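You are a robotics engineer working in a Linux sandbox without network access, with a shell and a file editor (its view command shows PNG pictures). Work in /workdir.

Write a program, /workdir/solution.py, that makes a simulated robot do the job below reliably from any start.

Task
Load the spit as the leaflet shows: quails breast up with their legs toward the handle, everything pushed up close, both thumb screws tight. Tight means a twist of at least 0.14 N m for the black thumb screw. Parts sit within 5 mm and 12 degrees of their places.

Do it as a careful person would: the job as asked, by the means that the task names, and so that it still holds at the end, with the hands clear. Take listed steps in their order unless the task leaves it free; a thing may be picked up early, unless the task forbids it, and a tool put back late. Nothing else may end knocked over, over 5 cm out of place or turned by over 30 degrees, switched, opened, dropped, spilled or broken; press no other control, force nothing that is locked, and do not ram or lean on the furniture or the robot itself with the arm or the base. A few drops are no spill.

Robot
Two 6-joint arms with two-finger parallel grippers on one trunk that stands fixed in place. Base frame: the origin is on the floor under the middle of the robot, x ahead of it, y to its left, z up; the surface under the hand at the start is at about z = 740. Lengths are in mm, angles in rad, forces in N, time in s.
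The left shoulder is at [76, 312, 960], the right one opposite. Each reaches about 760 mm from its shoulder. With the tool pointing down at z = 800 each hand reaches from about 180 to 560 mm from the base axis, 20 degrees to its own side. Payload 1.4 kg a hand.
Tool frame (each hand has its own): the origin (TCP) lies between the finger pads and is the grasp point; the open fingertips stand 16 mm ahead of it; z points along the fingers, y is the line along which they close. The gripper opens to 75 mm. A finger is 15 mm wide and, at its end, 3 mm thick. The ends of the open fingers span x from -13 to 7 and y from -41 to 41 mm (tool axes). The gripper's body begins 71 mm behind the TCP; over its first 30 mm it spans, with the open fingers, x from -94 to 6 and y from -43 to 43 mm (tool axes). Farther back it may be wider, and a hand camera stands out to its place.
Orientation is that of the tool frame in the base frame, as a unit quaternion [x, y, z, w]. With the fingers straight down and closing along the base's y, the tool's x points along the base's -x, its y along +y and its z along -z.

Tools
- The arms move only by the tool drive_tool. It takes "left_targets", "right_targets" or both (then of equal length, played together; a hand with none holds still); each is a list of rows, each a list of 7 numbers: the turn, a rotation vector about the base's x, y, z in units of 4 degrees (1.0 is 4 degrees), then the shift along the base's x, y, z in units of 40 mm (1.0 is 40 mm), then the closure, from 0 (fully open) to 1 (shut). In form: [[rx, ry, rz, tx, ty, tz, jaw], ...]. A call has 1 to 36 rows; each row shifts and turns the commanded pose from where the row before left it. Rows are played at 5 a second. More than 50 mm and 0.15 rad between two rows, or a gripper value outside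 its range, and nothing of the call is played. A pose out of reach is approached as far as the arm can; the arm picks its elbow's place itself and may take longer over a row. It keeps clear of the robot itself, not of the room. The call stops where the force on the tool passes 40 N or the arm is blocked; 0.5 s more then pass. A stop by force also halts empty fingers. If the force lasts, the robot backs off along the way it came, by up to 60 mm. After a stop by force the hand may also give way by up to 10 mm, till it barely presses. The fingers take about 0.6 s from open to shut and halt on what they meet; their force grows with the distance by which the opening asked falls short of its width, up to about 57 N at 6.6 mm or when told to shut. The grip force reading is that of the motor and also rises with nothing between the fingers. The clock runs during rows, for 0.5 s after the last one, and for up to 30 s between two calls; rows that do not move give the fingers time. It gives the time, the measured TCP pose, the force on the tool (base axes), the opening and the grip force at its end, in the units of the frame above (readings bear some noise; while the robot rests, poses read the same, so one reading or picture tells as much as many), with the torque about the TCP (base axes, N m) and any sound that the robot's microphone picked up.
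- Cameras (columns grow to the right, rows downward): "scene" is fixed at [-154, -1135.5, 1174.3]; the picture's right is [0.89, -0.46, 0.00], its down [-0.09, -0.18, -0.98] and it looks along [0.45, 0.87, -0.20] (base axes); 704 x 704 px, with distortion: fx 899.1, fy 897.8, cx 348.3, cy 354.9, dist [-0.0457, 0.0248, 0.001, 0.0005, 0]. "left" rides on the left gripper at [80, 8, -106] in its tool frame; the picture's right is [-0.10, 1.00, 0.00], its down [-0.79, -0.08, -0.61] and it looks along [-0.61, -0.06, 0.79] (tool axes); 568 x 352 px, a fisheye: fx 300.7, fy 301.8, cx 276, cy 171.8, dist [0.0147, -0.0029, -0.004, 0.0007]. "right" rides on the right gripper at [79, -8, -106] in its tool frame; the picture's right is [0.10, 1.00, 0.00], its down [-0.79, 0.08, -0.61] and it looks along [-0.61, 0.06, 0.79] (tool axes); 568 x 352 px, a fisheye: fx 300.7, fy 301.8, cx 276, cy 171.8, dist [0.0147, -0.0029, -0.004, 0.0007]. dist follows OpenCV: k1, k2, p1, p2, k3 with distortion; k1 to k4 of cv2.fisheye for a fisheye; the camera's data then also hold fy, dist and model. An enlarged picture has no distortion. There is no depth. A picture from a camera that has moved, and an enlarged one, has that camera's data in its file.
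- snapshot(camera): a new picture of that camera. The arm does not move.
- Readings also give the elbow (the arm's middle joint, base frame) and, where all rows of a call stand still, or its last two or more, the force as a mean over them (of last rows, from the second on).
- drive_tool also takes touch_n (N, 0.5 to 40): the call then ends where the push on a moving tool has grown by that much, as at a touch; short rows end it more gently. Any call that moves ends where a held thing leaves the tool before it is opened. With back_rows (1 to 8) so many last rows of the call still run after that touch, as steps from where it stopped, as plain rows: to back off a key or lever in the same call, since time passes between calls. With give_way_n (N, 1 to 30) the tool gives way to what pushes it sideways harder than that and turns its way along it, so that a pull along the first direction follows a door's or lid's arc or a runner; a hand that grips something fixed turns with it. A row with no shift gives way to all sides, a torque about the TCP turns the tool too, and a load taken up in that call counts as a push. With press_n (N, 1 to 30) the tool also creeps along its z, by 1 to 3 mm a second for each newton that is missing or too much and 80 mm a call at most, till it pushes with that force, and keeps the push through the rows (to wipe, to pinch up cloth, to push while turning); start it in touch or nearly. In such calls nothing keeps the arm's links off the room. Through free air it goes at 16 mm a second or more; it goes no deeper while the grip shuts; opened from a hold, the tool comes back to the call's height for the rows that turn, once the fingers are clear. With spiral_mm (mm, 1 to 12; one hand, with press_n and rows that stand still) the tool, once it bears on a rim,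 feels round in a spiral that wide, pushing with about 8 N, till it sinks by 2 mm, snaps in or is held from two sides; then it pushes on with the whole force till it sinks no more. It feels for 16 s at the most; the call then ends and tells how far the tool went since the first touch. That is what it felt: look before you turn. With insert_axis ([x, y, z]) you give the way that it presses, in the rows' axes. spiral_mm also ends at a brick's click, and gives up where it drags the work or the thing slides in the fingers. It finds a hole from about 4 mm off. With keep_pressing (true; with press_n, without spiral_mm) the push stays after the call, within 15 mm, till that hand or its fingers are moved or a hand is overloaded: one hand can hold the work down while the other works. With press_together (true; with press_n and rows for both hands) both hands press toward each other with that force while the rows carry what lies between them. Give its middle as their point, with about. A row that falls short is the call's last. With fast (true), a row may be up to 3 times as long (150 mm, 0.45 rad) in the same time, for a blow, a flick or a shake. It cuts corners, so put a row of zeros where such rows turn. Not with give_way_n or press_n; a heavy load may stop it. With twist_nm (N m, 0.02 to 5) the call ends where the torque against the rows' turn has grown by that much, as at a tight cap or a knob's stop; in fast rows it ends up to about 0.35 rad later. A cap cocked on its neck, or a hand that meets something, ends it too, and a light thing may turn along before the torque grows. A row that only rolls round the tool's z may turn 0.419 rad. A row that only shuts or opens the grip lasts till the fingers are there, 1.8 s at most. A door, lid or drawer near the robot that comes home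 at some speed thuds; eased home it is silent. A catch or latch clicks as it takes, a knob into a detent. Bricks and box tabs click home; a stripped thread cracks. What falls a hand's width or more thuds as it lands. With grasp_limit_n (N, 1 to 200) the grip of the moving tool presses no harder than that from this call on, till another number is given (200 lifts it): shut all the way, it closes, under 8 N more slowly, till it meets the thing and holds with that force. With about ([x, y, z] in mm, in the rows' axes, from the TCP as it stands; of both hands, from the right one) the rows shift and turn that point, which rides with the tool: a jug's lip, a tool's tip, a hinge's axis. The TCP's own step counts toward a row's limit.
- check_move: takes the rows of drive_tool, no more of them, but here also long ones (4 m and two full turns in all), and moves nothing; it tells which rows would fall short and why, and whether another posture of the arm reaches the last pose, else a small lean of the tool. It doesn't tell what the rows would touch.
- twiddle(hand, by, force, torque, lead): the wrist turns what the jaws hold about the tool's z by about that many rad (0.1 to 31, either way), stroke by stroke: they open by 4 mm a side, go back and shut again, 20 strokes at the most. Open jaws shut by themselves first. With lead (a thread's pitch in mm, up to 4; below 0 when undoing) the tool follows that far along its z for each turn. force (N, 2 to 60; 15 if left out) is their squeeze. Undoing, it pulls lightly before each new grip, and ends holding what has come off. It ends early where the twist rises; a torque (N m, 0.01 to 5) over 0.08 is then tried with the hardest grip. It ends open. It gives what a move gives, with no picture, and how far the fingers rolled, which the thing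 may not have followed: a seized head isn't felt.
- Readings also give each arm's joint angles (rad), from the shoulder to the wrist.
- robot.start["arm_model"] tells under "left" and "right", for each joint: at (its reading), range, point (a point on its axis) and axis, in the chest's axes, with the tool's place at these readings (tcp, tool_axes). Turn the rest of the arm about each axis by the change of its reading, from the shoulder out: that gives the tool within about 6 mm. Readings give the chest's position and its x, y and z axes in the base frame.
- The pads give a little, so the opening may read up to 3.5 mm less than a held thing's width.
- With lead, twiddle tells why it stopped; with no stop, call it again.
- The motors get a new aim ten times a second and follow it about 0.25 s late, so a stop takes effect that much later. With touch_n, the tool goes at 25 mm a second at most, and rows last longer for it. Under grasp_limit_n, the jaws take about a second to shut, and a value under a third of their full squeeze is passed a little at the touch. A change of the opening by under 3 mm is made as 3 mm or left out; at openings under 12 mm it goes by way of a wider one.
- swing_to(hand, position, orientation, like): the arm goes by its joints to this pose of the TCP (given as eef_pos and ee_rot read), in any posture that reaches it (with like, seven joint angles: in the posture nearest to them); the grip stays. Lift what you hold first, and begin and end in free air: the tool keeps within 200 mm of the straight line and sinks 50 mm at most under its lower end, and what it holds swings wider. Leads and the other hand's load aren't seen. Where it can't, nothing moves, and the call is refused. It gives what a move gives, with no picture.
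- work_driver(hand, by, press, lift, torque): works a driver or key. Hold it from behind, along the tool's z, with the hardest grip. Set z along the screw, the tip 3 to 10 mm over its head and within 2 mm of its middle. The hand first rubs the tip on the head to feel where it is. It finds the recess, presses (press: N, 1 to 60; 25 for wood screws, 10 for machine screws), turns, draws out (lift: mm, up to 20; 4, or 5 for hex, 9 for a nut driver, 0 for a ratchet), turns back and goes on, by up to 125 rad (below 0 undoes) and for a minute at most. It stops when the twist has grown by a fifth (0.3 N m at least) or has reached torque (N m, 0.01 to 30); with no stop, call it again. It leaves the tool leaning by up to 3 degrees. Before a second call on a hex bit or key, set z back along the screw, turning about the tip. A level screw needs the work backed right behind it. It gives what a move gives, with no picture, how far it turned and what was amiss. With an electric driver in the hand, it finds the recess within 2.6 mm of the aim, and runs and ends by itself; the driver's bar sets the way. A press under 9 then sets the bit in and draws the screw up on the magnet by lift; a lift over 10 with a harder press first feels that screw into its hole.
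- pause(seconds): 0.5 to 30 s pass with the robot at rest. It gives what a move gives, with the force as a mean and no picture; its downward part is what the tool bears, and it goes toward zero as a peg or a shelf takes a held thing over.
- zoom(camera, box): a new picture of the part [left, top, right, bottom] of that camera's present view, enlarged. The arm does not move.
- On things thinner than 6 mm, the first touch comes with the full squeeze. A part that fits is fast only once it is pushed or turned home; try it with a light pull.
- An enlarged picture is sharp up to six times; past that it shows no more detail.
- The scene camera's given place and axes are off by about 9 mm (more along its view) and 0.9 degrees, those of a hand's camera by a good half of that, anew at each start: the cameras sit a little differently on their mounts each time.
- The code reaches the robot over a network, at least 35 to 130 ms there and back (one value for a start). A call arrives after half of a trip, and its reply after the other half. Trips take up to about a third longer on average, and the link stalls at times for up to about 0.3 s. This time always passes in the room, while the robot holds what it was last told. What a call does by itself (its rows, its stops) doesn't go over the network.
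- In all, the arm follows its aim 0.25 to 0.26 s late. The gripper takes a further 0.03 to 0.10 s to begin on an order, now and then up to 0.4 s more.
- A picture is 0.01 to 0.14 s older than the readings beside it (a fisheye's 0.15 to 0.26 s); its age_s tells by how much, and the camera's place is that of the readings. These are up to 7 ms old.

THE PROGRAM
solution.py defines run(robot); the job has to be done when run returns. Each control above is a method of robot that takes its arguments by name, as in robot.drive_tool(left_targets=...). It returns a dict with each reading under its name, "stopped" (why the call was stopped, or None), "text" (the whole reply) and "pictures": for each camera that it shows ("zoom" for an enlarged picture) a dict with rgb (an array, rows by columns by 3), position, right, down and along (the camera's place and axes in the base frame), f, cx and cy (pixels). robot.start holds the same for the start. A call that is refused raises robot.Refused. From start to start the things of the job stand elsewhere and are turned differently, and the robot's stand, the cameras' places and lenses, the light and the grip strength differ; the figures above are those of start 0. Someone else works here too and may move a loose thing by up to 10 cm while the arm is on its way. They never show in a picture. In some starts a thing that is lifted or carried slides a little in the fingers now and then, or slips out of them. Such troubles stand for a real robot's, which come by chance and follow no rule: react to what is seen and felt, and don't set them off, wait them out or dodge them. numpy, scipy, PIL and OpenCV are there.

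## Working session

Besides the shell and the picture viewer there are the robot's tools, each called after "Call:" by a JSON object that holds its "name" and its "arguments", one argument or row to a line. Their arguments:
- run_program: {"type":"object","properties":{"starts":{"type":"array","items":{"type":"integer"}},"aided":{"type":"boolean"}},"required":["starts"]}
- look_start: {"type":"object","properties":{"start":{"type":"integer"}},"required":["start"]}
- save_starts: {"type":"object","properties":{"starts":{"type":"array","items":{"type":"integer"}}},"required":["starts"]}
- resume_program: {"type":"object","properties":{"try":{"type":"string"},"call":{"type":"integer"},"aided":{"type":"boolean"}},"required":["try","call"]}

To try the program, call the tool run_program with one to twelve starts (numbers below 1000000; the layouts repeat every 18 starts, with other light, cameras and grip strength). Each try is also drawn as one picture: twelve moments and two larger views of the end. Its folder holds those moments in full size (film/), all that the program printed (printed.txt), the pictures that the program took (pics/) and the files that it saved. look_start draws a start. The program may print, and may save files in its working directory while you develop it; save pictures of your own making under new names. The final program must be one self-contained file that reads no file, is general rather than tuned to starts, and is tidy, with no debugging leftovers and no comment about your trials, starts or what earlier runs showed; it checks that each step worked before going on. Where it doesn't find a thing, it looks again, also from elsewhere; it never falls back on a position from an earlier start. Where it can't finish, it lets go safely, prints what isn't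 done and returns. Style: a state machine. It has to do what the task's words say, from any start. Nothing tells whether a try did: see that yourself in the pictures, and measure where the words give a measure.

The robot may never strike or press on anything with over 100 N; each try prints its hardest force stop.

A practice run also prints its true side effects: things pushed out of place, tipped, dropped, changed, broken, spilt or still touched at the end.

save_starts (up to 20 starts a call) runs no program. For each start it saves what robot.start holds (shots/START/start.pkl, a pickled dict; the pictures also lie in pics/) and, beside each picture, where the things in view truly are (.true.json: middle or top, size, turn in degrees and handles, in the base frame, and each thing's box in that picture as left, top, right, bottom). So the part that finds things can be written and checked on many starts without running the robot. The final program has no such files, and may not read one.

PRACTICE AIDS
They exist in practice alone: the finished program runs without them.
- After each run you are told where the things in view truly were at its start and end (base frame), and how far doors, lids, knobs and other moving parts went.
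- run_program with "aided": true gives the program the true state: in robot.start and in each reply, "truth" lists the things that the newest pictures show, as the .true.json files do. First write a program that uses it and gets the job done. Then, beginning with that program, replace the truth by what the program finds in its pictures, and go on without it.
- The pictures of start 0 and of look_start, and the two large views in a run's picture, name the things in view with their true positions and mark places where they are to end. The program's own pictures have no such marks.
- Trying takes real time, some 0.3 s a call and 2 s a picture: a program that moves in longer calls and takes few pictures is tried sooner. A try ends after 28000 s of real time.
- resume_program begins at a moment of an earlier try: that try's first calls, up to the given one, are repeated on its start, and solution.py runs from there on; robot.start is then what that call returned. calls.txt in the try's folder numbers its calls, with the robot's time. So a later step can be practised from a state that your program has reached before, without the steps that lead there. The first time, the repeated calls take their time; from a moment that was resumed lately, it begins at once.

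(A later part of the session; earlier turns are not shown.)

```bash
cd /workdir && cat src/d_shapes.py src/e_fit.py src/f_world.py
```

```text
# ---------------------------------------------------------------------------
# Shapes: stacks of convex slices, used for seeing things and for keeping clear of them
# ---------------------------------------------------------------------------
def square(x, half_y, half_z, y=0.0, z=0.0):
    """A rectangular ring across the x axis."""
    return np.array([(x, y + a * half_y, z + b * half_z) for a, b in ((1, 1), (-1, 1), (-1, -1), (1, -1))], float)


def lathe(profile, sides=20, y=0.0):
    """Rings round the x axis from pairs of place and radius."""
    angles = (np.arange(sides) + 0.5) * 2 * np.pi / sides
    return np.array([np.c_[np.full(sides, x), y + r * np.cos(angles), r * np.sin(angles)] for x, r in profile])


def upright(rings):
    """Rings round the x axis, stood up so that they run round the z axis."""
    return np.asarray(rings)[..., [1, 2, 0]]


def block(low, high):
    middle, half = (np.array(high) + low) / 2, (np.array(high) - low) / 2
    return np.array([square(x, half[1], half[2], middle[1], middle[2]) for x in (low[0], high[0])])


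class Shape:
    """Solids, each a stack of rings, and marks, each a ring on a face with that face's normal."""

    def __init__(self, solids, marks=(), spacing=2.5):
        self.slices, self.pieces, edges = [], [], []
        for rings in map(np.asarray, solids):
            middles = rings.mean(1)
            along = unit(np.cross(rings[0, 1] - rings[0, 0], rings[0, 2] - rings[0, 1]))
            along *= np.sign(along @ (middles[-1] - middles[0]))
            ahead = np.roll(rings, -1, 1)
            faces = unit(np.cross(ahead[1:] - rings[:-1], rings[1:] - ahead[:-1]))
            faces *= np.sign(((rings[1:] - middles[1:, None]) * faces).sum(-1))[..., None]
            caps = np.tile(along, (1, rings.shape[1], 1))
            layers = np.concatenate([-caps, faces, caps])
            edges += zip(*(a.reshape(-1, 3) for a in (rings, ahead, layers[:-1], layers[1:])))
            edges += zip(*(a.reshape(-1, 3) for a in (rings[:-1], rings[1:], faces, np.roll(faces, 1, 1))))
            for k, sides in enumerate(faces):
                normals = np.r_[sides, [-along, along]]
                self.pieces.append(rings[k:k + 2].reshape(-1, 3))
                self.slices.append((normals, (normals * np.r_[rings[k], middles[k:k + 2]]).sum(1)))
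        for ring, normal in marks:
            edges += [(a, b, normal, normal) for a, b in zip(ring, np.roll(ring, -1, 0))]
        start, end, one, other = (np.array(column, float) for column in zip(*edges))
        counts = np.ceil(norm(end - start) / spacing).astype(int)
        index = np.repeat(np.arange(len(counts)), counts)
        shares = np.concatenate([(np.arange(n) + 0.5) / n for n in counts])
        self.points = start[index] + (end - start)[index] * shares[:, None]
        self.tangents, self.faces = unit(end - start)[index], np.array([one[index], other[index]])
        bend = self.faces.prod(0).sum(1)
        self.sharp = (bend < 0.8) | (bend > 0.99999)
        self.corners = np.unique(np.r_[start, end], axis=0)
        self.hull = np.r_[self.corners, self.points[self.sharp]]
        self.low, self.high = self.corners.min(0), self.corners.max(0)

    def clearance(self, points, enough):
        """About how far the nearest point lies outside the shape, if that is less than enough."""
        near = points[((points > self.low - enough) & (points < self.high + enough)).all(1)]
        if not len(near):
            return enough
        return min(enough, *((near @ normals.T - levels).max(1).min() for normals, levels in self.slices))

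    def hides(self, points, eye, grow=-0.3):
        """Which points lie behind the shape, as seen from eye."""
        hidden = np.zeros(len(points), bool)
        for normals, levels in self.slices:
            outside, rate = points @ normals.T - levels - grow, (eye - points) @ normals.T
            crossing = -outside / np.where(np.abs(rate) < 1e-9, 1e-9, rate)
            hidden |= np.where(rate < 0, crossing, 0).max(1, initial=0) < np.where(rate >= 0, crossing, 1).min(1)
        return hidden

    def outline(self, eye):
        """The edge points that show from eye, and their tangents."""
        front = (self.faces * (eye - self.points)).sum(-1) > 0
        index = np.flatnonzero((front[0] != front[1]) | (self.sharp & front[0]))
        index = index[~self.hides(self.points[index], eye)]
        return self.points[index], self.tangents[index]


class Fleshy(Shape):
    """A rough solid whose outline is that of chains of balls (x, y, z, radius), mirrored in y."""

    def __init__(self, solids, chains):
        super().__init__(solids, spacing=6)
        balls = np.concatenate([np.linspace(a, b, int(norm(np.subtract(a, b)) / 2.5) + 2)
                                for chain in chains for a, b in zip(chain, chain[1:])])
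        self.balls = np.unique(np.r_[balls, balls * [1, -1, 1, 1]], axis=0)

    def outline(self, eye):
        centres, radii = self.balls[:, :3], self.balls[:, 3]
        sight = unit(centres - eye)
        counts = (radii * 3).astype(int)
        ball = np.repeat(np.arange(len(radii)), counts)
        angles = np.concatenate([np.arange(n) * 2 * np.pi / n for n in counts])[:, None]
        sideways = unit(np.cross(sight, EX + 0.3 * EY))
        outward = sideways[ball] * np.cos(angles) + np.cross(sight, sideways)[ball] * np.sin(angles)
        points = centres[ball] + outward * radii[ball, None]
        rays, limits = unit(points - eye), np.sqrt(1 - ((radii - 0.12) / norm(centres - eye)) ** 2)
        free = np.arange(len(points))
        for some in (slice(None, None, 6), slice(None)):
            free = free[~(rays[free] @ sight[some].T > limits[some]).any(1)]
        return points[free], np.cross(outward, sight[ball])[free]


def tine(start, end, y):
    return lathe([(start, 1.5), (end - np.sign(end) * 7, 1.5), (end, 0.5)], 8, y)


def hole_rims(half_length, half):
    return [(square(half_length, half, half), EX), (square(-half_length, half, half), -EX)]


def finger(side):
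    return Shape([upright([square(z, (6.5 - back) / 2, thick / 2, (6.5 + back) / 2, side * thick / 2)
                           for z, back, thick in ((16, -5, 3), (-11, -32, 8), (-33, -65, 15), (-44, -94, 21),
                                                  (-75, -94, 24))])], spacing=5)


# Parts: x runs along the hole (for a screw: toward its tip) and z is up.
BEARING = Shape([lathe([(-11.8, 16), (-6, 16), (-4, 13.5), (4, 13.5), (6, 16), (11.8, 16)], 24)], hole_rims(11.8, 6.5))
END_FORK = Shape([block((-11, -14, -11), (11, 14, 11)), upright(lathe([(11, 7), (21, 7)])),
                  tine(11, 46, 10.5), tine(11, 46, -10.5)],
                 hole_rims(11, 7) + [(upright(lathe([(21, 3.25)], 10))[0], EZ)])
DOUBLE_FORK = Shape([block((-7, -14, -11), (7, 14, 11))] +
                    [tine(7 * way, 42 * way, y) for way in (1, -1) for y in (10.5, -10.5)], hole_rims(7, 7))
SCREW = Shape([lathe([(-7, 12.3), (7, 12.3)], 24), lathe([(7, 5.5), (25, 5.5)], 16), lathe([(25, 2.5), (34, 2.5)], 10)])
HANDLE = Shape([lathe([(-50, 14.4), (-34, 14.4)], 8), lathe([(-34, 14.1), (45, 14.1), (50, 11)], 8)],
               [(square(-50, 6.5, 6.5), -EX)], spacing=4)
QUAIL = Fleshy([lathe([(-47, 19), (-35, 27), (22, 27), (47, 13)], 10) + 5.5 * EZ], [
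    [(-34.7, 13.0, 4.9, 8.9), (-23.9, 5.9, 1.0, 18.5), (25.3, 2.2, -6.2, 12.1)],                             # flank
    [(-36.4, 9.9, 19.0, 8.8), (-24.8, 7.6, 20.4, 12.1), (-8.6, 9.6, 19.7, 9.5)],                             # breast
    [(6.1, 17.3, 15.2, 10.1), (26.8, 14.2, 16.2, 6.4), (38.7, 9.5, 11.7, 3.8), (43.5, 7.6, 10.0, 4.4)],      # leg
    [(4.7, 12.3, -5.4, 13.4), (16.3, 11.1, -4.1, 13.6)],                                                     # thigh
    [(-21.7, 23.4, -3.1, 3.0), (-13.0, 25.0, -6.1, 3.9), (-39.3, 21.3, -14.1, 3.4)],                         # wing
    [(-42.1, 4.4, -10.9, 4.9), (-42.1, 0.0, -10.9, 4.9)],                                                    # neck
    [(29.7, 0.0, -8.8, 9.2), (41.5, 0.0, -9.8, 3.8)]])                                                       # tail

# Furniture. The stand's origin is the middle of its collar's face; x runs along the rod.
ROD_HEIGHT, ROD_LENGTH, POINT_LENGTH = 80.0, 448.0, 15.0
STAND = Shape([block((-89, -49.5, -ROD_HEIGHT), (0, 49.5, -70)), block((-73.5, -20.5, -70), (-14, 20.5, 21.5)),
               lathe([(-14, 13), (0, 13)]), upright(lathe([(37, 18), (49, 18)], 9)) - [44, 0, 0],
               block((-125, -4, -4), (-73.5, 4, 4))], spacing=5)
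COLLAR = Shape([block((-40, -20.5, -60), (-14, 20.5, 21.5)), lathe([(-14, 13), (0, 13)]), block((0, -4, -4), (50, 4, 4))])
ROD = Shape([[square(0, 4, 4), square(ROD_LENGTH - POINT_LENGTH, 4, 4), square(ROD_LENGTH, 1, 1)]], spacing=4)
ROD_END = Shape([[square(-60, 4, 4), square(-POINT_LENGTH, 4, 4), square(0, 1, 1)]], spacing=2)
HOLDER = Shape([block((-55, -25, -9), (55, 25, 9))], spacing=6)
TRAY = Shape([block((-200, -57.5, -7), (200, 57.5, -3))] +
             [block((-200, y - 2, -3), (200, y + 2, 7)) for y in (-55.5, 55.5)] +
             [block((x - 2, -57.5, -3), (x + 2, 57.5, 7)) for x in (-198, 198)], spacing=10)
LEAFLET = Shape([[np.array([(x, 0, 0), (x, 192, 0), (x, 192, 264), (x, 136, 264)], float) for x in (-210, 210)]],
                spacing=15)

# The robot: its base in the base frame, its hand in the tool frame.
ROBOT_BASE = Shape([block((-200, -465, 600), (160, 465, 862)), block((-200, -70, 862), (60, 70, 1400))] +
                   [block((-10, y - 65, 862), (125, y + 65, 1000)) for y in (-300, 300)], spacing=25)
FINGERS = {1: finger(1), -1: finger(-1)}
PALM = Shape([block((-94, -43, -101), (7, 43, -71)), upright(lathe([(-200, 32), (-101, 32)], 8)) - [44, 0, 0],
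              block((-20, -12, -122), (75, 12, -108)), block((66, -24, -130), (102, 24, -94))], spacing=10)

# ---------------------------------------------------------------------------
# Fitting shapes to the edges in pictures
# ---------------------------------------------------------------------------
def sample(image, pixels):
    flat = np.asarray(pixels, np.float32).reshape(-1, pixels.shape[-2], 2)
    return cv2.remap(image, flat, None, cv2.INTER_LINEAR, borderMode=cv2.BORDER_REPLICATE).reshape(
        pixels.shape[:-1] + image.shape[2:])


def edges_in_view(shape, T, view):
    """The visible edge points: places, pixels and the edges' normals in the picture."""
    points, tangents = shape.outline(apply(inverse(T), view.eye))
    points = apply(T, points)
    pixels = view.project(points)
    along = view.project(points + 0.5 * tangents @ T[:3, :3].T) - pixels
    keep = view.shows(pixels, 4) & (norm(along) > 0.12 * view.scale(T[:3, 3]))
    for thing in view.screens:
        keep[keep] = ~thing.hides(points[keep], view.eye)
    return points[keep], pixels[keep], unit(along[keep])[:, ::-1] * [1, -1]


def edge_offsets(view, pixels, normals, span):
    """For each pixel, how far along its normal the likeliest edge lies, and how clear that edge is."""
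    blur = max(0.9, span / 7)
    steps = np.arange(-np.ceil(span / blur * 1.5), np.ceil(span / blur * 1.5) + 1) * blur / 1.5
    slopes = sample(view.slopes(blur), pixels[:, None] + steps[:, None] * normals[:, None]).reshape(
        len(pixels), len(steps), 2, 3)
    across = norm(np.einsum("nskc,nk->nsc", slopes, normals))
    aslant = norm(np.einsum("nskc,nk->nsc", slopes, normals[:, ::-1] * [1, -1]))
    strength = np.maximum(across - 1.5 * aslant, 0)
    before, here, after = across[:, :-2], across[:, 1:-1], across[:, 2:]
    clear = (strength ** 2 / (strength ** 2 + FAINT_EDGE ** 2))[:, 1:-1] * ((here > before) & (here >= after))
    best = (clear * (strength[:, 1:-1] + 1e-6) ** 0.25 * np.exp(-(steps[1:-1] / span) ** 2 * 1.5)).argmax(1)
    before, here, after, clear = (a[np.arange(len(best)), best] for a in (before, here, after, clear))
    finer = np.clip((after - before) / np.maximum(4 * here - 2 * before - 2 * after, 1e-9), -0.5, 0.5)
    return steps[best + 1] + finer * blur / 1.5, clear


FAINT_EDGE = 0.012


def fit(shape, T, views, spread, spans=(3, 2.5, 1.8, 1.2, 0.8), view_slack=0.9):
    """Pose near T at which the shape's edges match the views, and the share of its edges that were found.

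    spread is how far the pose may stray: turns about and shifts along the shape's axes."""
    first = T
    shifts = np.zeros((len(views), 2))
    found = 0.0
    for span in spans:
        size = 6 + shifts.size
        weights = np.r_[np.asarray(spread, float) ** -2, np.full(shifts.size, view_slack ** -2)]
        matrix = np.diag(weights)
        slope = -weights * np.r_[difference(inverse(first) @ T, np.eye(4)), shifts.ravel()]
        lines = []
        for i, view in enumerate(views):
            points, pixels, normals = edges_in_view(shape, T, view)
            if len(points) < 8:
                continue
            scale = view.scale(T[:3, 3])
            offsets, clear = edge_offsets(view, pixels + shifts[i] * scale, normals, max(span * scale, 2.0))
            moved = np.stack([((view.project(points + axis) - pixels) * normals).sum(1) for axis in T[:3, :3].T], 1)
            rows = np.zeros((len(points), size))
            rows[:, :3], rows[:, 3:6] = np.cross(apply(inverse(T), points), moved) / scale, moved / scale
            rows[:, 6 + 2 * i:8 + 2 * i] = normals
            lines.append(np.c_[rows, offsets / scale, clear, np.full(len(points), max(0.35 * span, 0.8 / scale))])
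        if not lines:
            return T, 0.0
        lines = np.concatenate(lines)
        rows, offsets, clear, noise = lines[:, :size], *lines[:, size:].T
        step = np.zeros(size)
        for _ in range(4):
            agree = clear / (1 + ((offsets - rows @ step) / noise) ** 2) ** 2
            weighted = rows.T * agree / (3 * noise) ** 2
            step = np.linalg.solve(matrix + weighted @ rows, slope + weighted @ offsets)
        T = T @ pose(turn(step[:3]), step[3:6])
        shifts += step[6:].reshape(-1, 2)
        found = np.mean(clear * (np.abs(offsets - rows @ step) < 1.5 * noise))
    return T, found


@functools.lru_cache(maxsize=14)
def edge_maps(view, shrink):
    """For eight edge directions, how near each pixel of the shrunk picture is to such an edge, less the clutter."""
    blind = view.blind[::shrink, ::shrink]
    slopes = view.slopes(0.9 * shrink)[::shrink, ::shrink].reshape(*blind.shape, 2, 3)
    channel = (slopes ** 2).sum(2).argmax(2)
    slope = np.take_along_axis(slopes, channel[..., None, None], 3)[..., 0]
    strength, angle = cv2.cartToPolar(slope[..., 0], slope[..., 1])
    pixels = np.stack(np.meshgrid(*map(np.arange, blind.shape[::-1])), -1)
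    way = np.dstack([np.cos(angle), np.sin(angle)])
    crest = (strength >= sample(strength, pixels + way)) & (strength >= sample(strength, pixels - way))
    faint = max(FAINT_EDGE * 1.3, 3.5 * float(np.median(strength)))
    clear = (crest & ~blind) * strength ** 2 / (strength ** 2 + faint ** 2)
    maps = []
    for k in range(8):
        near = clear * cv2.pow(np.cos(angle - k * np.pi / 8), 14)
        near = cv2.GaussianBlur(cv2.dilate(near, np.ones((3, 3), np.uint8)), (0, 0), 0.8)
        maps.append(np.pad(100 * (near - 0.7 * cv2.blur(near, (31, 31))), 1).round().astype(np.int8))
    return np.array(maps)


def grid(reach, step=2.0):
    """Shifts that fill a box with the given half sizes."""
    axes = [np.arange(-(r // step), r // step + 1) * step for r in reach]
    return np.stack(np.meshgrid(*axes), -1).reshape(-1, 3)


def match(shape, T, shifts, views):
    """How well the shape's edges match the views at T, for each of the shifts."""
    total, weight = np.zeros(len(shifts)), 1e-9
    for view in views:
        _, pixels, normals = edges_in_view(shape, T, view)
        if len(pixels) < 8:
            continue
        every = len(pixels) // 90 + 1
        shrink = max(1, int(view.scale(T[:3, 3]) / 1.2))
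        maps = edge_maps(view, shrink)
        moves = np.rint((view.project(T[:3, 3] + shifts) - view.project(T[:3, 3])) / shrink).clip(-999, 999).astype(int)
        _, first, back = np.unique(moves @ [1, 2048], return_index=True, return_inverse=True)
        spots, moves = np.rint(pixels[::every] / shrink).astype(np.int32) + 1, moves[first].astype(np.int32)
        bins = np.rint(np.arctan2(normals[::every, 1], normals[::every, 0]) * 8 / np.pi).astype(int) % 8
        _, height, width = maps.shape
        rows = (spots[:, 1:] + moves[:, 1]).clip(0, height - 1) + (bins[:, None] * height).astype(np.int32)
        scores = maps.take(rows * width + (spots[:, :1] + moves[:, 0]).clip(0, width - 1))
        total += scores.sum(0, dtype=np.int32)[back] * (0.01 * len(pixels) / len(spots))
        weight += len(pixels)
    return total / weight


def search(shape, guesses, shifts, views, spread, best_of=3, **options):
    """The best fit among the guesses, each tried with all the shifts."""
    tried = []
    for T in guesses:
        scores = match(shape, T, shifts, views) - 0.001 * norm(shifts)
        tried.append((scores.max(), shifted(T, shifts[scores.argmax()])))
    tried.sort(key=lambda entry: -entry[0])
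    return max((fit(shape, T, views, spread, **options) for _, T in tried[:best_of]), key=lambda result: result[1])

# ---------------------------------------------------------------------------
# The room as far as it is known, and moves that keep clear of it
# ---------------------------------------------------------------------------
class Thing:
    def __init__(self, name, shape, T):
        self.name, self.shape = name, shape
        self.put(T)

    def put(self, T):
        self.T = T
        corners = apply(T, self.shape.corners)
        self.low, self.high = corners.min(0), corners.max(0)

    @property
    def place(self):
        return self.T[:3, 3]

    def hides(self, points, eye, grow=-0.3):
        into = inverse(self.T)
        return self.shape.hides(apply(into, points), apply(into, eye), grow)

    def gap(self, other, enough):
        if (self.low > other.high + enough).any() or (other.low > self.high + enough).any():
            return enough
        T = inverse(self.T) @ other.T
        return min(self.shape.clearance(apply(T, other.shape.hull), enough),
                   other.shape.clearance(apply(inverse(T), self.shape.hull), enough))


def hand_at(T, opening):
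    return [Thing("finger", FINGERS[side], T @ pose(None, EY * side * opening / 2)) for side in (1, -1)] + [
        Thing("palm", PALM, T)]


PARKED = np.array([-0.95, -0.1, 1.85, 1.3, 1.57, -0.5])
READY = np.array([-0.1, -0.05, 1.75, 1.2, 1.57, 0.0])
ROOMY, TABLE = 14.0, 740.0


class World:
    def __init__(self):
        self.things = [Thing("robot", ROBOT_BASE, np.eye(4))]

    def named(self, *names):
        return [thing for thing in self.things if thing.name in names]

    def gap(self, pieces, skip=(), enough=ROOMY):
        """The least distance from the pieces to the things that are not skipped."""
        least = enough
        for thing in self.things:
            if thing not in skip:
                for piece in pieces:
                    least = min(least, piece.gap(thing, max(least, 0.0)))
        return least

    def arm_gap(self, arm, q, enough=ROOMY):
        """The room round a hand and its load; height above the table counts for less, as things may be moved on it."""
        T = arm.tool_at(q)
        pieces = hand_at(T, arm.width)
        if arm.held:
            pieces.append(Thing(arm.held.name, arm.held.shape, T @ inverse(arm.grasp)))
        return self.gap(pieces, (arm.held,), min(enough, 0.35 * (min(piece.low[2] for piece in pieces) - TABLE)))

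    def escape(self, arm, q):
        """Postures, a small step apart, that lead from q out to where there is room."""
        start, first = arm.tool_at(q), self.arm_gap(arm, q)
        out = unit(unit((shoulder(arm.side) - start[:3, 3]) * [1, 1, 0]) + EZ - 2 * start[:3, 2])
        sizes = np.repeat([0.08, 9.0], 3)
        moves = np.r_[np.diag(sizes), -np.diag(sizes), [np.r_[0, 0, 0, 9 * way] for way in (out, -start[:3, 2])]]
        queue, seen, best = [(0.0, 0, np.zeros(6), [q], first)], set(), (first, [q])
        for _ in range(120):
            if not queue or best[0] >= ROOMY:
                break
            _, _, offset, way, gap = heapq.heappop(queue)
            best = max(best, (gap, way), key=lambda entry: entry[0])
            for move in offset + moves if gap < ROOMY else ():
                cell = tuple(np.rint(1.5 * move / sizes))
                q = None if cell in seen else arm.reach(pose(turn(move[:3]) @ start[:3, :3], start[:3, 3] + move[3:]), 0.03)
                seen.add(cell)
                room = -np.inf if q is None else self.arm_gap(arm, q)
                if room > min(first, 3.0) - 1.5:
                    heapq.heappush(queue, (0.1 * len(way) - room - 0.07 * move[3:] @ out, len(seen), move, way + [q], room))
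        return best[1]

    def stopovers(self, arm, ends):
        """Postures by way of which an arm may go between two ends, each after its penalty."""
        chance = np.random.default_rng(0)
        yield 0, READY
        for q in ends:
            T = arm.tool_at(q)
            inward = unit((shoulder(arm.side) - T[:3, 3]) * [1, 1, 0])
            for shift in (-50 * T[:3, 2], 50 * EZ + 15 * inward, 120 * EZ + 50 * inward, 30 * EZ + 90 * inward, 70 * inward):
                yield 0, arm.reach(shifted(T, shift))
            for _ in range(16):
                shift = chance.normal(40 * (EZ + inward), 50)
                yield 250, arm.reach(pose(turn(chance.normal(0, 0.25, 3)) @ T[:3, :3], T[:3, 3] + shift))

    def route(self, arm, goal):
        """Joint postures, one for each row, that lead to the goal with room to spare."""
        out, back = self.escape(arm, arm.q), self.escape(arm, goal)
        stops = [(0, out[-1]), (0, back[-1])] + [stop for stop in self.stopovers(arm, (out[-1], back[-1])) if stop[1] is not None]
        penalties, stops = (np.array(column) for column in zip(*stops))
        lengths = norm((stops[:, None] - stops) * [500, 500, 400, 250, 200, 110])

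        @functools.cache
        def room(a, b):
            least = ROOMY
            for share in sorted(np.linspace(0, 1, int(lengths[a, b] / 20) + 2), key=lambda share: share * 5.1 % 1):
                least = self.arm_gap(arm, stops[a] + (stops[b] - stops[a]) * share, least) if least > 0.5 * most - 1 else least
            return least

        most = min(self.arm_gap(arm, q) for q in stops[:2])
        for needed in (most - 2, 0.5 * most - 1):
            costs = lengths + 60 + penalties
            while (towards := dijkstra(costs.T, indices=1, return_predecessors=True)[1])[0] >= 0:
                way = [0]
                while way[-1] != 1:
                    way.append(towards[way[-1]])
                blocked = next((leg for leg in zip(way, way[1:]) if room(*sorted(leg)) <= needed), None)
                if not blocked:
                    middle = [q for a, b in zip(way, way[1:]) for q in arm.joint_path(stops[b], start=stops[a])]
                    return out[1:] + middle + back[-2::-1]
                costs[blocked] = costs[blocked[::-1]] = np.inf
        raise Trouble("no clear way for the %s arm" % arm.name)

    def travel(self, arm, goal):
        for _ in range(3):
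            arm.follow(self.route(arm, goal))
            if arm.in_step:
                return
            arm.regain_aim()
        raise Trouble("the %s arm does not get to where it is sent" % arm.name)

    def hidden(self, point, eye, target):
        near = point + 22 * unit(eye - point)
        return any(thing.hides(near[None], eye, 3)[0] for thing in self.things if thing not in target)

    def screen(self, views, point, radius, target=()):
        """Tells the views which things may hide part of what lies round a point."""
        for view in views:
            line = np.linspace(point, view.eye, 12)
            view.screens = [thing for thing in self.things if thing not in target and
                            ((line > thing.low - radius) & (line < thing.high + radius)).all(1).any()]
        return views

    def viewpoint(self, arm, point, target=(), unlike=(), distance=190.0, wish=None):
        """A posture in which the hand's camera sees a point: about along wish, or else not along the lines in unlike."""
        options = []
        for roll, tilt, toward in itertools.product(np.arange(-2.4, 2.5, 0.4), (0.0, 0.3, 0.6, 0.9), np.arange(8) * np.pi / 4):
            R = turn(tilt * np.array([np.cos(toward), np.sin(toward), 0])) @ turn(roll * EZ) @ np.diag([-1.0, 1, -1])
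            line = R @ arm.mount[:3, :3] @ unit([0, -0.27, 1])
            if wish is None:
                cost = 6 * max([line @ other - 0.7 for other in unlike] + [0]) + 4 * max(line[2] + 0.75, 0)
            else:
                cost = 3 * norm(line - wish)
            for far in (1.0, 1.35, 1.8) if cost < 2.5 and (tilt or not toward) else ():
                eye = point - line * distance * far
                q = arm.reach(pose(R, eye - R @ arm.mount[:3, 3]), 0.1)
                if q is not None:
                    options.append((cost + 0.25 * norm(q - arm.q) + 1.2 * far, q, eye))
        for _, q, eye in sorted(options, key=lambda option: option[0]):
            if self.arm_gap(arm, q, 20) >= 20 and not self.hidden(point, eye, target):
                return q
        raise Trouble("the %s hand finds no place to look from" % arm.name)
```

```bash
cd /workdir && cat src/g_parts.py src/h_plans.py src/i_hands.py
```

```text
# ---------------------------------------------------------------------------
# The parts and the ways to hold them
# ---------------------------------------------------------------------------
Grip = collections.namedtuple("Grip", "T width cost spare", defaults=(18.0,))
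Grip.__doc__ = """T: the tool's pose in the part's frame; spare: how much wider than the part the fingers open."""
Hold = collections.namedtuple("Hold", "middle axis round width cost")
Hold.__doc__ = """A place to grip: the fingers close along the axis, or across it where the place is round."""
Kind = collections.namedtuple("Kind", "shape rests half squeeze sure alike holds mounts")
Kind.__doc__ = """rests: its poses on a table, the usual one first; half: half its length on the rod; sure: the share
of its edges that tells it is there; alike: turns that leave it the same; mounts: grips for putting it on the spit."""
UNTURNED, HALF_TURN = np.eye(4), pose(turn(np.pi * EZ))
QUARTER_ROLLS = [pose(turn(k * np.pi / 2 * EX)) for k in range(4)]
SCREW_REACH, BOSS_TOP, APPROACH = 34.0, 21.0, 30.0


def grip(closing, approach, depth, width, cost=0.0, through=(0, 0, 0)):
    """The fingertips end depth mm past the point through."""
    R = axes_from(closing, approach)
    return Grip(pose(R, through + (depth - 16) * R[:, 2]), width, cost)


def corner_grips(width):
    """The fingers close along the rod, above it and on the robot's side of it, clear of the rod and the tines."""
    found = []
    for tilt in (0.3, 0.42, 0.54, 0.66, 0.76, 0.9, 1.05):
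        approach = np.array([0, np.sin(tilt), -np.cos(tilt)])
        depth = max(5.2 * (np.sin(tilt) + np.cos(tilt)) + 0.5, 10.5 * np.sin(tilt) + 2.3)
        found.append(grip(-EX, approach, -depth, width, abs(tilt - 0.5), 2 * np.cross(-EX, approach)))
    return found


def side_grips(width, depth, rolls, through, spare=18.0):
    """The fingers close across the rod; way -1 has the camera on the stand's side."""
    return [grip(turn(roll * EX) @ EY * -way, turn(roll * EX) @ turn(lean * EY) @ -EZ, depth, width,
                 min(roll, 0.8) + abs(lean) + 0.1 * way, through)._replace(spare=spare)
            for way in (1, -1) for roll in rolls for lean in (0.0, 0.3, -0.3, 0.6)]


def fingertips(name):
    """Shut fingers that push on the back of a part with their tips."""
    options = []
    for option in corner_grips(0):
        T = backed(shifted(option.T, (kind_of(name).half + 3.2) * EX), -9 if name == "handle" else 0)
        options.append(option._replace(T=turned(T, -0.22 * T[:3, 0], apply(T, (0, 0, 16))), spare=0))
    return options


def knob_grip(tilt):
    """In the screw's frame: the fingers hold the knob and lean by tilt from the screw's axis."""
    return grip(-EY, np.cos(tilt) * EX - np.sin(tilt) * EZ, 5, 24.5, 0.5 * tilt)


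def standing(knob, azimuth):
    """Pose of an upright screw whose knob grips point toward the azimuth."""
    back = -np.array([np.cos(azimuth), np.sin(azimuth), 0.0])
    return pose(np.c_[-EZ, np.cross(back, -EZ), back], knob)


def tine_holds(*places):
    return [Hold((x, y, 0), EX, True, 3, 2.0) for x in places for y in (-10.5, 10.5)]


def resting(height, vector=(0, 0, 0)):
    return pose(turn(vector), height * EZ)


@functools.cache
def kind_of(name):
    middle, flips, square_turn = (0, 0, 0), (UNTURNED, HALF_TURN), np.pi / 2
    if name == "bearing":
        return Kind(BEARING, [resting(15), resting(12, square_turn * EY)], 12, 30, 0.45,
                    [a @ b for a in QUARTER_ROLLS for b in flips],
                    [Hold(middle, EX, False, 24, 0), Hold(middle, EX, True, 30, 0.3)], corner_grips(24))
    if name == "end fork":
        return Kind(END_FORK, [resting(11), resting(14, square_turn * EX), resting(14, -square_turn * EX),
                               resting(11, -square_turn * EY), pose(turn(0.42 * EY) @ turn(np.pi * EX), 22 * EZ)],
                    11, 40, 0.45, [UNTURNED],
                    [Hold(middle, EY, False, 28, 0), Hold(middle, EX, False, 22, 0.2), Hold((0, 0, 17), EZ, True, 14, 0.8),
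                     Hold((21, 0, 0), EY, False, 24, 1.2)] + tine_holds(26, 36), corner_grips(22))
    if name == "double fork":
        return Kind(DOUBLE_FORK, [resting(11), resting(14, square_turn * EX)], 7, 40, 0.45,
                    [a @ b for a in QUARTER_ROLLS[::2] for b in flips],
                    [Hold(middle, EY, False, 28, 0), Hold(middle, EX, False, 14, 0.2)] +
                    [Hold((x, 0, 0), EY, False, 24, 1.2) for x in (-19, 19)] + tine_holds(-32, -22, 22, 32),
                    corner_grips(14))
    if name == "handle":
        return Kind(HANDLE, [resting(13.3), resting(13.3, np.pi / 4 * EX)], 50, 50, 0.35, QUARTER_ROLLS,
                    [Hold((x, 0, 0), EX, True, 27, abs(x) / 35) for x in (0, -20, 20, -38, 38)],
                    side_grips(27, 7, (0.0, np.pi / 4, square_turn), (8, 0, 0)))
    if name == "quail":
        return Kind(QUAIL, [resting(21.5), resting(27, square_turn * EX), resting(27, -square_turn * EX),
                            resting(31, np.pi * EX)], 47, 16, 0.38, [UNTURNED],
                    [Hold((-6, 0, 1), EY, False, 54, 0), Hold((-6, 0, 5), EX, True, 54, 1.0)],
                    side_grips(56, 13, (0.0, 0.2, 0.35), (-4, 0, 4)) + side_grips(56, 7, (0.42,), (-4, 0, 5), 14) +
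                    side_grips(56, 13, (0.55, 0.7, 0.85), (4, 0, 4)))
    return Kind(SCREW, [resting(12.3), resting(13.8, 0.35 * EY), resting(34, square_turn * EY),
                        resting(7, -square_turn * EY)], 0, 40, 0.45, [pose(turn(k * np.pi / 6 * EX)) for k in range(12)],
                [Hold(middle, EX, True, 24.5, 0), Hold(middle, EX, False, 14, 0.8), Hold((18, 0, 0), EX, True, 11, 0.8)],
                [knob_grip(tilt) for tilt in (0.3, 0.55, 0.8, 0.95, 1.1)])


def usual_rests(name):
    return kind_of(name).rests[:2 if name == "handle" else 1]


def view_size(thing):
    return 45 + (thing.shape.high - thing.shape.low).max()


def lying(name):
    """How far a part on the table may stray from a guess of its pose."""
    roll = {"screw": 0.01, "bearing": 0.2, "handle": 0.2}.get(name, 0.03)
    return roll, 0.1 if name == "screw" else 0.03, 0.1, 5, 5, 5


def locate(name, guesses, shifts, views, spread):
    """The pose of a part near one of the guesses, and the share of its edges that were found."""
    spans = (5, 4, 3, 2.5, 2, 1.5, 1.2) if name == "quail" else (3, 2.5, 1.8, 1.2, 0.8)
    return search(kind_of(name).shape, guesses, shifts, views, spread, spans=spans,
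                  view_slack=0.9 if len(views) > 1 else 0.05)


def fit_at_spot(name, spot, views, toppled):
    """Share of edges found and pose of the best fit of a part near a spot; if toppled, it may lie any way up."""
    kind, fits = kind_of(name), []
    for rests in (kind.rests[:1], kind.rests[1:] if toppled else []):
        if rests and not any(found > kind.sure + 0.2 for _, found in fits):
            guesses = [pose(turn(yaw * EZ), spot) @ rest for rest in rests for yaw in np.arange(24) * np.pi / 12]
            fits.append(locate(name, guesses, grid([18 if name in ("screw", "bearing") else 30] * 2 + [10]), views, lying(name)))
            fits.append(locate(name, swung(fits[-1][0], EZ, np.arange(-3, 4) * 0.05), grid([8, 8, 4]), views, lying(name)))
    return max(fits, key=lambda result: result[1])[::-1]


def settled(name, T):
    """The pose in which a part comes to rest on the table when it is let go at T."""
    kind = kind_of(name)
    rest = max((rest @ alike for rest in kind.rests for alike in kind.alike), key=lambda rest: rest[2, :3] @ T[2, :3])
    R = T[:3, :3] @ rest[:3, :3].T
    return pose(turn(np.arctan2(R[1, 0] - R[0, 1], R[0, 0] + R[1, 1]) * EZ), np.r_[T[:2, 3], TABLE]) @ rest


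def swung(T, axis, angles, about=None):
    return [turned(T, angle * axis, T[:3, 3] if about is None else about) for angle in angles]


def backed(T, distance):
    return shifted(T, -distance * T[:3, 2])


# ---------------------------------------------------------------------------
# Choosing grips
# ---------------------------------------------------------------------------
Mount = collections.namedtuple("Mount", "arm grip flip")
Mount.__doc__ = """A grip in the part's frame with which an arm can put it on the spit, turned by flip."""
Take = collections.namedtuple("Take", "cost arm grip")
Take.__doc__ = """A grip for moving a part on the table."""
Drag = collections.namedtuple("Drag", "cost arm tool shift")
Drag.__doc__ = """A pose of the shut fingers on top of a part, and the shift by which they draw it along the table."""


def grip_cost(world, arm, T, option, skip):
    """How awkward a grip on a thing at T is; infinite if it cannot be done."""
    tool = T @ option.T
    q = arm.reach(tool, 0.08)
    if q is None or tool[2, 2] > -0.33 or arm.reach(backed(tool, APPROACH), 0.08) is None:
        return np.inf
    opening = min(option.width + option.spare, FULL_OPENING)
    pieces = hand_at(tool, opening)
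    low = min(piece.low[2] for piece in pieces) - TABLE
    gap = world.gap(pieces + hand_at(tool, option.width)[:2] + hand_at(tool, 0)[:1], skip, 10.0) if low > 1.8 else low
    for distance in (APPROACH, APPROACH / 2):
        gap = world.gap(hand_at(backed(tool, distance), opening), skip, gap) if gap > 2.0 else gap
    if gap <= 2.0:
        return np.inf
    return (option.cost + 0.15 * norm(q - READY) + 0.2 * (10 - gap) + 0.1 * max(6 - low, 0)
            + 1.5 * max(0.9 - q[2] + ELBOW_BEND, 0))


def best_mount(world, thing, T, mounts):
    """The cheapest of the mounts by which the thing can be taken at T, after its cost."""
    options = [(grip_cost(world, mount.arm, T, mount.grip, (thing,)), mount) for mount in mounts]
    return min(options, key=lambda option: option[0], default=(np.inf, None))


def fitted_grip(thing, hold, R, cost, spare=11.0):
    """The deepest grip with the tool's axes R whose pads both bear on the hold, or None."""
    middle = apply(thing.T, hold.middle)
    x, y, z = ((apply(thing.T, thing.shape.points) - middle) @ R).T
    own = np.abs(y) < hold.width / 2 + 8
    for depth in (9, 6.5, 4, 2, 0, -2, -4, -6)[2 * (thing.name == "handle"):]:
        back, thick = (np.interp(depth - z, (0, 27, 49, 60), values) for values in ((-7, -34, -67, -96), (3, 8, 15, 21)))
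        swept = (z < depth + 1.5) & (x < 6.5) & (x > back - 2)
        borne = y[own & (z < depth - 2.5) & (x < 3.5) & (x > back + 1)]
        if not len(borne) or min(borne.max(), -borne.min()) < (0.46 * hold.width - 0.4 if hold.round else 0.4 * hold.width):
            return None
        width, centre = np.ptp(y[swept & own]), (y[swept & own].max() + y[swept & own].min()) / 2
        tool = pose(R, middle + R @ (-2, centre, depth - 16))
        if width + spare < FULL_OPENING and (np.abs(y - centre) - thick > (width + spare) / 2 + 2)[swept & ~own].all() \
                and min(piece.low[2] for piece in hand_at(tool, width + spare)) > TABLE + 2.5:
            return Grip(inverse(thing.T) @ tool, width, cost + 0.06 * max(4 - depth, 0), spare)
    return None


def downward_directions():
    for tilt in np.arange(8) * 0.17:
        count = max(1, int(np.sin(tilt) * 30))
        for azimuth in np.arange(count) * 2 * np.pi / count:
            yield np.array([np.sin(tilt) * np.cos(azimuth), np.sin(tilt) * np.sin(azimuth), -np.cos(tilt)])


def ways_to_take(world, arms, thing):
    """Yields grips for moving a part, good ones first, with which it can be laid down in its usual way."""
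    kind, options, spins = kind_of(thing.name), [], np.arange(24)[:, None] * np.pi / 12
    ups = np.array([thing.T[:3, :3] @ (rest @ alike)[2, :3] for rest in usual_rests(thing.name) for alike in kind.alike])
    for hold, z in itertools.product(kind.holds, downward_directions()):
        axis = thing.T[:3, :3] @ hold.axis
        tilt = np.arccos(min(-z[2], (-ups @ z).max(), 1))
        across = unit(np.cross(z, axis + 1e-3 * EY))
        closings = across * np.cos(spins) + np.cross(z, across) * np.sin(spins)
        askew = (np.arcsin if hold.round else np.arccos)(np.minimum(np.abs(closings @ axis), 1))
        costs = hold.cost + 2.5 * askew + 0.5 * np.abs(closings[:, 2]) + 0.3 * tilt + 0.5 * tilt ** 2
        usable = (askew < (0.45 if hold.round or thing.name == "quail" else 0.8)) & (tilt < 1.22)
        options += [(cost, hold, y, z) for cost, y in zip(costs[usable], closings[usable])]
    for cost, hold, y, z in sorted(options, key=lambda option: option[0]):
        R = axes_from(y, z)
        able = [arm for arm in arms if arm.reach(pose(R, apply(thing.T, hold.middle) - 16 * z), 0.06) is not None]
        option = fitted_grip(thing, hold, R, cost) if able else None
        for arm in able if option else ():
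            total = grip_cost(world, arm, thing.T, option, (thing,))
            if np.isfinite(total):
                yield Take(total, arm, option)


def ways_to_drag(world, arms, thing, outward):
    """Yields ways to drag a part outward along the table."""
    points, options = apply(thing.T, thing.shape.points), []
    tips = np.array([(x, y, 16) for x in (-5, 6.5) for y in (-3, 3)])
    for middle in {tuple(hold.middle) for hold in kind_of(thing.name).holds}:
        spot = apply(thing.T, middle)
        spot[2] = points[norm((points - spot)[:, :2]) < 12 - 6 * bool(middle[1]), 2].max(initial=spot[2])
        for z, spin in itertools.product(downward_directions(), np.arange(18) * np.pi / 9):
            R = turn(spin * z) @ axes_from(EY, z)
            ends = tips @ R.T
            edge = np.r_[ends.mean(0)[:2] - 5 * z[:2], ends[:, 2].min()]
            options.append((0.03 * norm(spot - thing.place) + 0.5 * z @ outward, pose(R, spot - edge)))
    for cost, tool in sorted(options, key=lambda option: option[0]):
        able = [arm for arm in arms if arm.reach(tool, 0.12) is not None]
        if not able or min(piece.low[2] for piece in hand_at(tool, 0)) < TABLE + 8:
            continue
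        gap = world.gap(hand_at(shifted(tool, 7 * EZ), 0) + hand_at(shifted(tool, -5 * EZ), 0), (thing,), 8.0)
        for angle, length in itertools.product((0, 0.4, -0.4, 0.8, -0.8, 1.2, -1.2, 1.5, -1.5), (90, 60, 35)) if gap > 3 else ():
            shift = length * turn(angle * EZ) @ outward
            able_too = [arm for arm in able if arm.reach(shifted(tool, shift), 0.1) is not None]
            if able_too and all(world.gap(hand_at(shifted(tool, share * shift), 0) +
                                          [Thing("", thing.shape, shifted(thing.T, share * shift))], (thing,), 4.0) > 3
                                for share in np.linspace(1, 0, length // 12, endpoint=False)):
                yield Drag(cost + 0.3 * (8 - gap) - 0.04 * shift @ outward, able_too[0], tool, shift)
                break


def free_places(world, thing, near):
    """Yields poses in which a part lies free on the table, the nearest to a point first."""
    kind = kind_of(thing.name)
    for x, y in sorted(itertools.product(range(260, 631, 35), range(-515, 516, 35)), key=lambda spot: norm(spot - near[:2])):
        for yaw in np.arange(12) * np.pi / 6 if cv2.pointPolygonTest(world.border, (x, y), True) > 55 else ():
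            places = [pose(turn(yaw * EZ), (x, y, TABLE)) @ rest for rest in usual_rests(thing.name)]
            if world.gap([Thing("", kind.shape, places[0])], (thing,), 20.0) >= 20:
                yield from places


def ways_to_lay(name, T):
    """Poses at which to let go of a part, so that it comes to lie at T. The handle may tip over an edge on to it."""
    lays = [T @ alike for alike in kind_of(name).alike]
    return lays + [shifted(lay @ pose(turn(roll * EX)), 4.5 * EZ) for lay in lays for roll in (-0.2, 0.2) if name == "handle"]


def plan_transfer(world, later, takes, thing, mounts):
    """One of the takes and a free place on the table at which the thing can be had by one of the mounts.

    later is the world as it will be by then."""
    best = (np.inf, None, None)
    handy = np.array([400, 150 * np.mean([mount.arm.side for mount in mounts])])
    for count, T in enumerate(free_places(later, thing, handy)):
        if best[0] < min(take.cost + take.grip.cost for take in takes) + 2 + 0.004 * count:
            break
        cost = min(best_mount(later, thing, T, mounts)[0], 8.0)
        for take, lay in itertools.product(takes, ways_to_lay(thing.name, T)):
            if cost + take.cost + take.grip.cost < best[0]:
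                total = cost + take.cost + grip_cost(world, take.arm, lay, take.grip, (thing,)) + 0.3 * (lay - T)[2, 3]
                best = min(best, (total, take, lay), key=lambda entry: entry[0])
    if best[1] is None:
        raise Trouble("there is no place to lay the %s" % thing.name)
    return best[1:]


# ---------------------------------------------------------------------------
# Handling parts
# ---------------------------------------------------------------------------
class Hands:
    """Taking, checking and putting down parts. upset: the kinds of part that may lie any way up."""

    def __init__(self, robot):
        self.arms = [Arm(robot, "left", 1), Arm(robot, "right", -1)]
        self.world = World()
        self.upset = {"screw"}

    def use(self, arm, opening=None):
        """Gets the other arm out of the way and sets the fingers."""
        for other in self.arms:
            if other is not arm and norm(other.q - PARKED) > 0.2:
                self.world.travel(other, PARKED)
        if opening is not None and abs(opening - arm.opening) > 1:
            arm.set_fingers(opening, grasp_limit_n=20)

    def nearest_arm(self, point):
        return self.arms[0 if point[1] > 0 else 1]

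    def go(self, arm, tool):
        q = arm.reach(tool, 0.04)
        if q is None:
            raise Trouble("the %s arm does not reach where it has to go" % arm.name)
        self.world.travel(arm, q)

    def close_views(self, point, size, count, target=(), arm=None, wishes=None):
        """Enlarged views of a point from several sides."""
        arm, views = arm or self.nearest_arm(point), []
        self.use(arm, FULL_OPENING)
        for wish in wishes or [None] * count:
            lines = [unit(point - view.eye) for view in views]
            self.world.travel(arm, self.world.viewpoint(arm, point, target, lines, wish=wish))
            views.append(arm.zoom(point, size))
        return views

    def views_of(self, thing, count):
        views = self.close_views(thing.place, view_size(thing), count, [thing])
        return self.world.screen(views, thing.place, view_size(thing) / 2, [thing])

    def observe(self, thing, count=2):
        """Measures a part that lies on the table."""
        views = self.views_of(thing, count)
        T, found = locate(thing.name, swung(thing.T, EZ, (0, -0.12, 0.12, -0.25, 0.25)), grid([12, 12, 6]), views,
                          lying(thing.name))
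        if found < kind_of(thing.name).sure + 0.1:
            found, T = max((found, T), fit_at_spot(thing.name, np.r_[thing.place[:2], TABLE], views, True),
                           key=lambda result: result[0])
        if found < kind_of(thing.name).sure:
            raise Missing("the %s is not where it was" % thing.name)
        thing.put(T)

    def take(self, arm, thing, option, look=True):
        """Shuts the fingers on a part, after a last look at it from close by."""
        kind, T = kind_of(thing.name), thing.T
        self.use(arm, min(option.width + option.spare, FULL_OPENING))
        self.go(arm, backed(T @ option.T, APPROACH))
        if look:
            views = self.world.screen([arm.zoom(thing.place, view_size(thing))], thing.place, 50, [thing])
            T, found = locate(thing.name, swung(T, EZ, (0, -0.08, 0.08)), grid([6, 6, 0], 1.0), views,
                              (0.02, 0.01, 0.05, 1.5, 1.5, 1))
            if found < 0.85 * kind.sure:
                raise Missing("the %s is not where it was" % thing.name)
        goal = T @ option.T
        arm.glide(backed(goal, 12))
        arm.settle(backed(goal, 12), 1.8, 2, [goal[:3, 2]])
        arm.glide(goal, 5)
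        arm.settle(goal, 1.2, 3)
        grasp = inverse(T) @ arm.tool
        arm.set_fingers(0, grasp_limit_n=kind.squeeze)
        if abs(arm.width + 1 - option.width) > 2 + 0.14 * option.width:
            raise Missing("the fingers did not get hold of the %s" % thing.name)
        arm.held, arm.grasp, arm.held_width, arm.unladen_lag = thing, grasp, arm.width, arm.lag.copy()

    def lift(self, arm, thing, option):
        """Takes a part and raises it, or draws it out where there is no room above."""
        self.take(arm, thing, option)
        back = -APPROACH * arm.tool[:3, 2]
        arm.withdraw(max((24 * EZ, 14 * EZ + back / 2, back), key=lambda shift: min(
            self.world.gap(hand_at(shifted(arm.tool, share * shift), arm.width), (thing,), 4.0) for share in (0.5, 1))))

    def drag(self, arm, thing, tool, shift):
        """Draws a part along the table under the tips of the shut fingers."""
        above, push = shifted(tool, 6 * EZ), np.r_[0, 0, 0, -3 * EZ]
        self.use(arm, 0)
        self.go(arm, above)
        arm.settle(above, 1.5, 3)
        arm.slide(above, -EZ, 11, 2.0, 5)
        start = arm.tool
        arm.follow([arm.q], load=push)
        arm.glide(shifted(start, shift), 8, load=push)
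        thing.put(shifted(thing.T, difference(arm.tool, start)[3:] * [1, 1, 0]))
        arm.follow([arm.q], load=np.zeros(6))
        arm.withdraw(10 * EZ)

    def check_hold(self, arm, may_pivot=True):
        """Measures how the held part sits in the fingers; returns the view."""
        thing, kind = arm.held, kind_of(arm.held.name)
        place = arm.held_pose[:3, 3]
        views = self.world.screen([arm.zoom(place, view_size(thing) + 25)], place, 50, [thing, *self.world.named("rod")])
        tool, soft = arm.tool, thing.name == "quail"
        tips = apply(tool, (0, 0, 8))
        guesses = swung(arm.held_pose, tool[:3, 2], (0, -0.1, 0.1, -0.2, 0.2) if soft else (0,), tips)
        spread = (0.03, 0.04, 0.06, 2, 2, 1.5) if soft else (0.05, 0.05, 0.05, 1.5, 1.5, 1.5)
        T, found = locate(thing.name, guesses, grid([4, 6, 0] if soft else [2, 0, 2], 1.0) @ tool[:3, :3].T, views, spread)
        if found < kind.sure + 0.1:
            axis, angles = (tool[:3, 1], np.arange(-4, 5) * 0.1) if may_pivot else (T[:3, 0], np.arange(-2, 3) * 0.15)
            guesses = [T for guess in guesses for T in swung(guess, axis, angles, tips)]
            wider = locate(thing.name, guesses, grid([9, 3, 6], 1.5) @ tool[:3, :3].T, views, spread)
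            T, found = wider if wider[1] > found + 0.06 else (T, found)
        if found < 0.6 * kind.sure:
            raise Trouble("the %s does not sit in the fingers as it should" % thing.name)
        arm.grasp = inverse(T) @ tool
        return views[0]

    def let_go(self, arm, spare):
        """Opens the fingers, at first only so far that the part settles between them, and draws the hand back."""
        thing, width = arm.held, arm.width
        arm.relax()
        thing.put(arm.held_pose)
        arm.held, arm.lag = None, arm.unladen_lag
        if spare > 10:
            arm.set_fingers(width + 4.5)
        arm.set_fingers(min(width + spare, FULL_OPENING))
        arm.withdraw(-35 * arm.tool[:3, 2])

    def put_down(self, arm, T):
        self.go(arm, shifted(T @ arm.grasp, 22 * EZ))
        start = shifted(T @ arm.grasp, 7 * EZ)
        arm.glide(start)
        arm.settle(start, 2.0, 1)
        arm.slide(start, -EZ, 9, 1.0, 5)
        thing = arm.held
        self.let_go(arm, 10)
        thing.put(settled(thing.name, thing.T))
```

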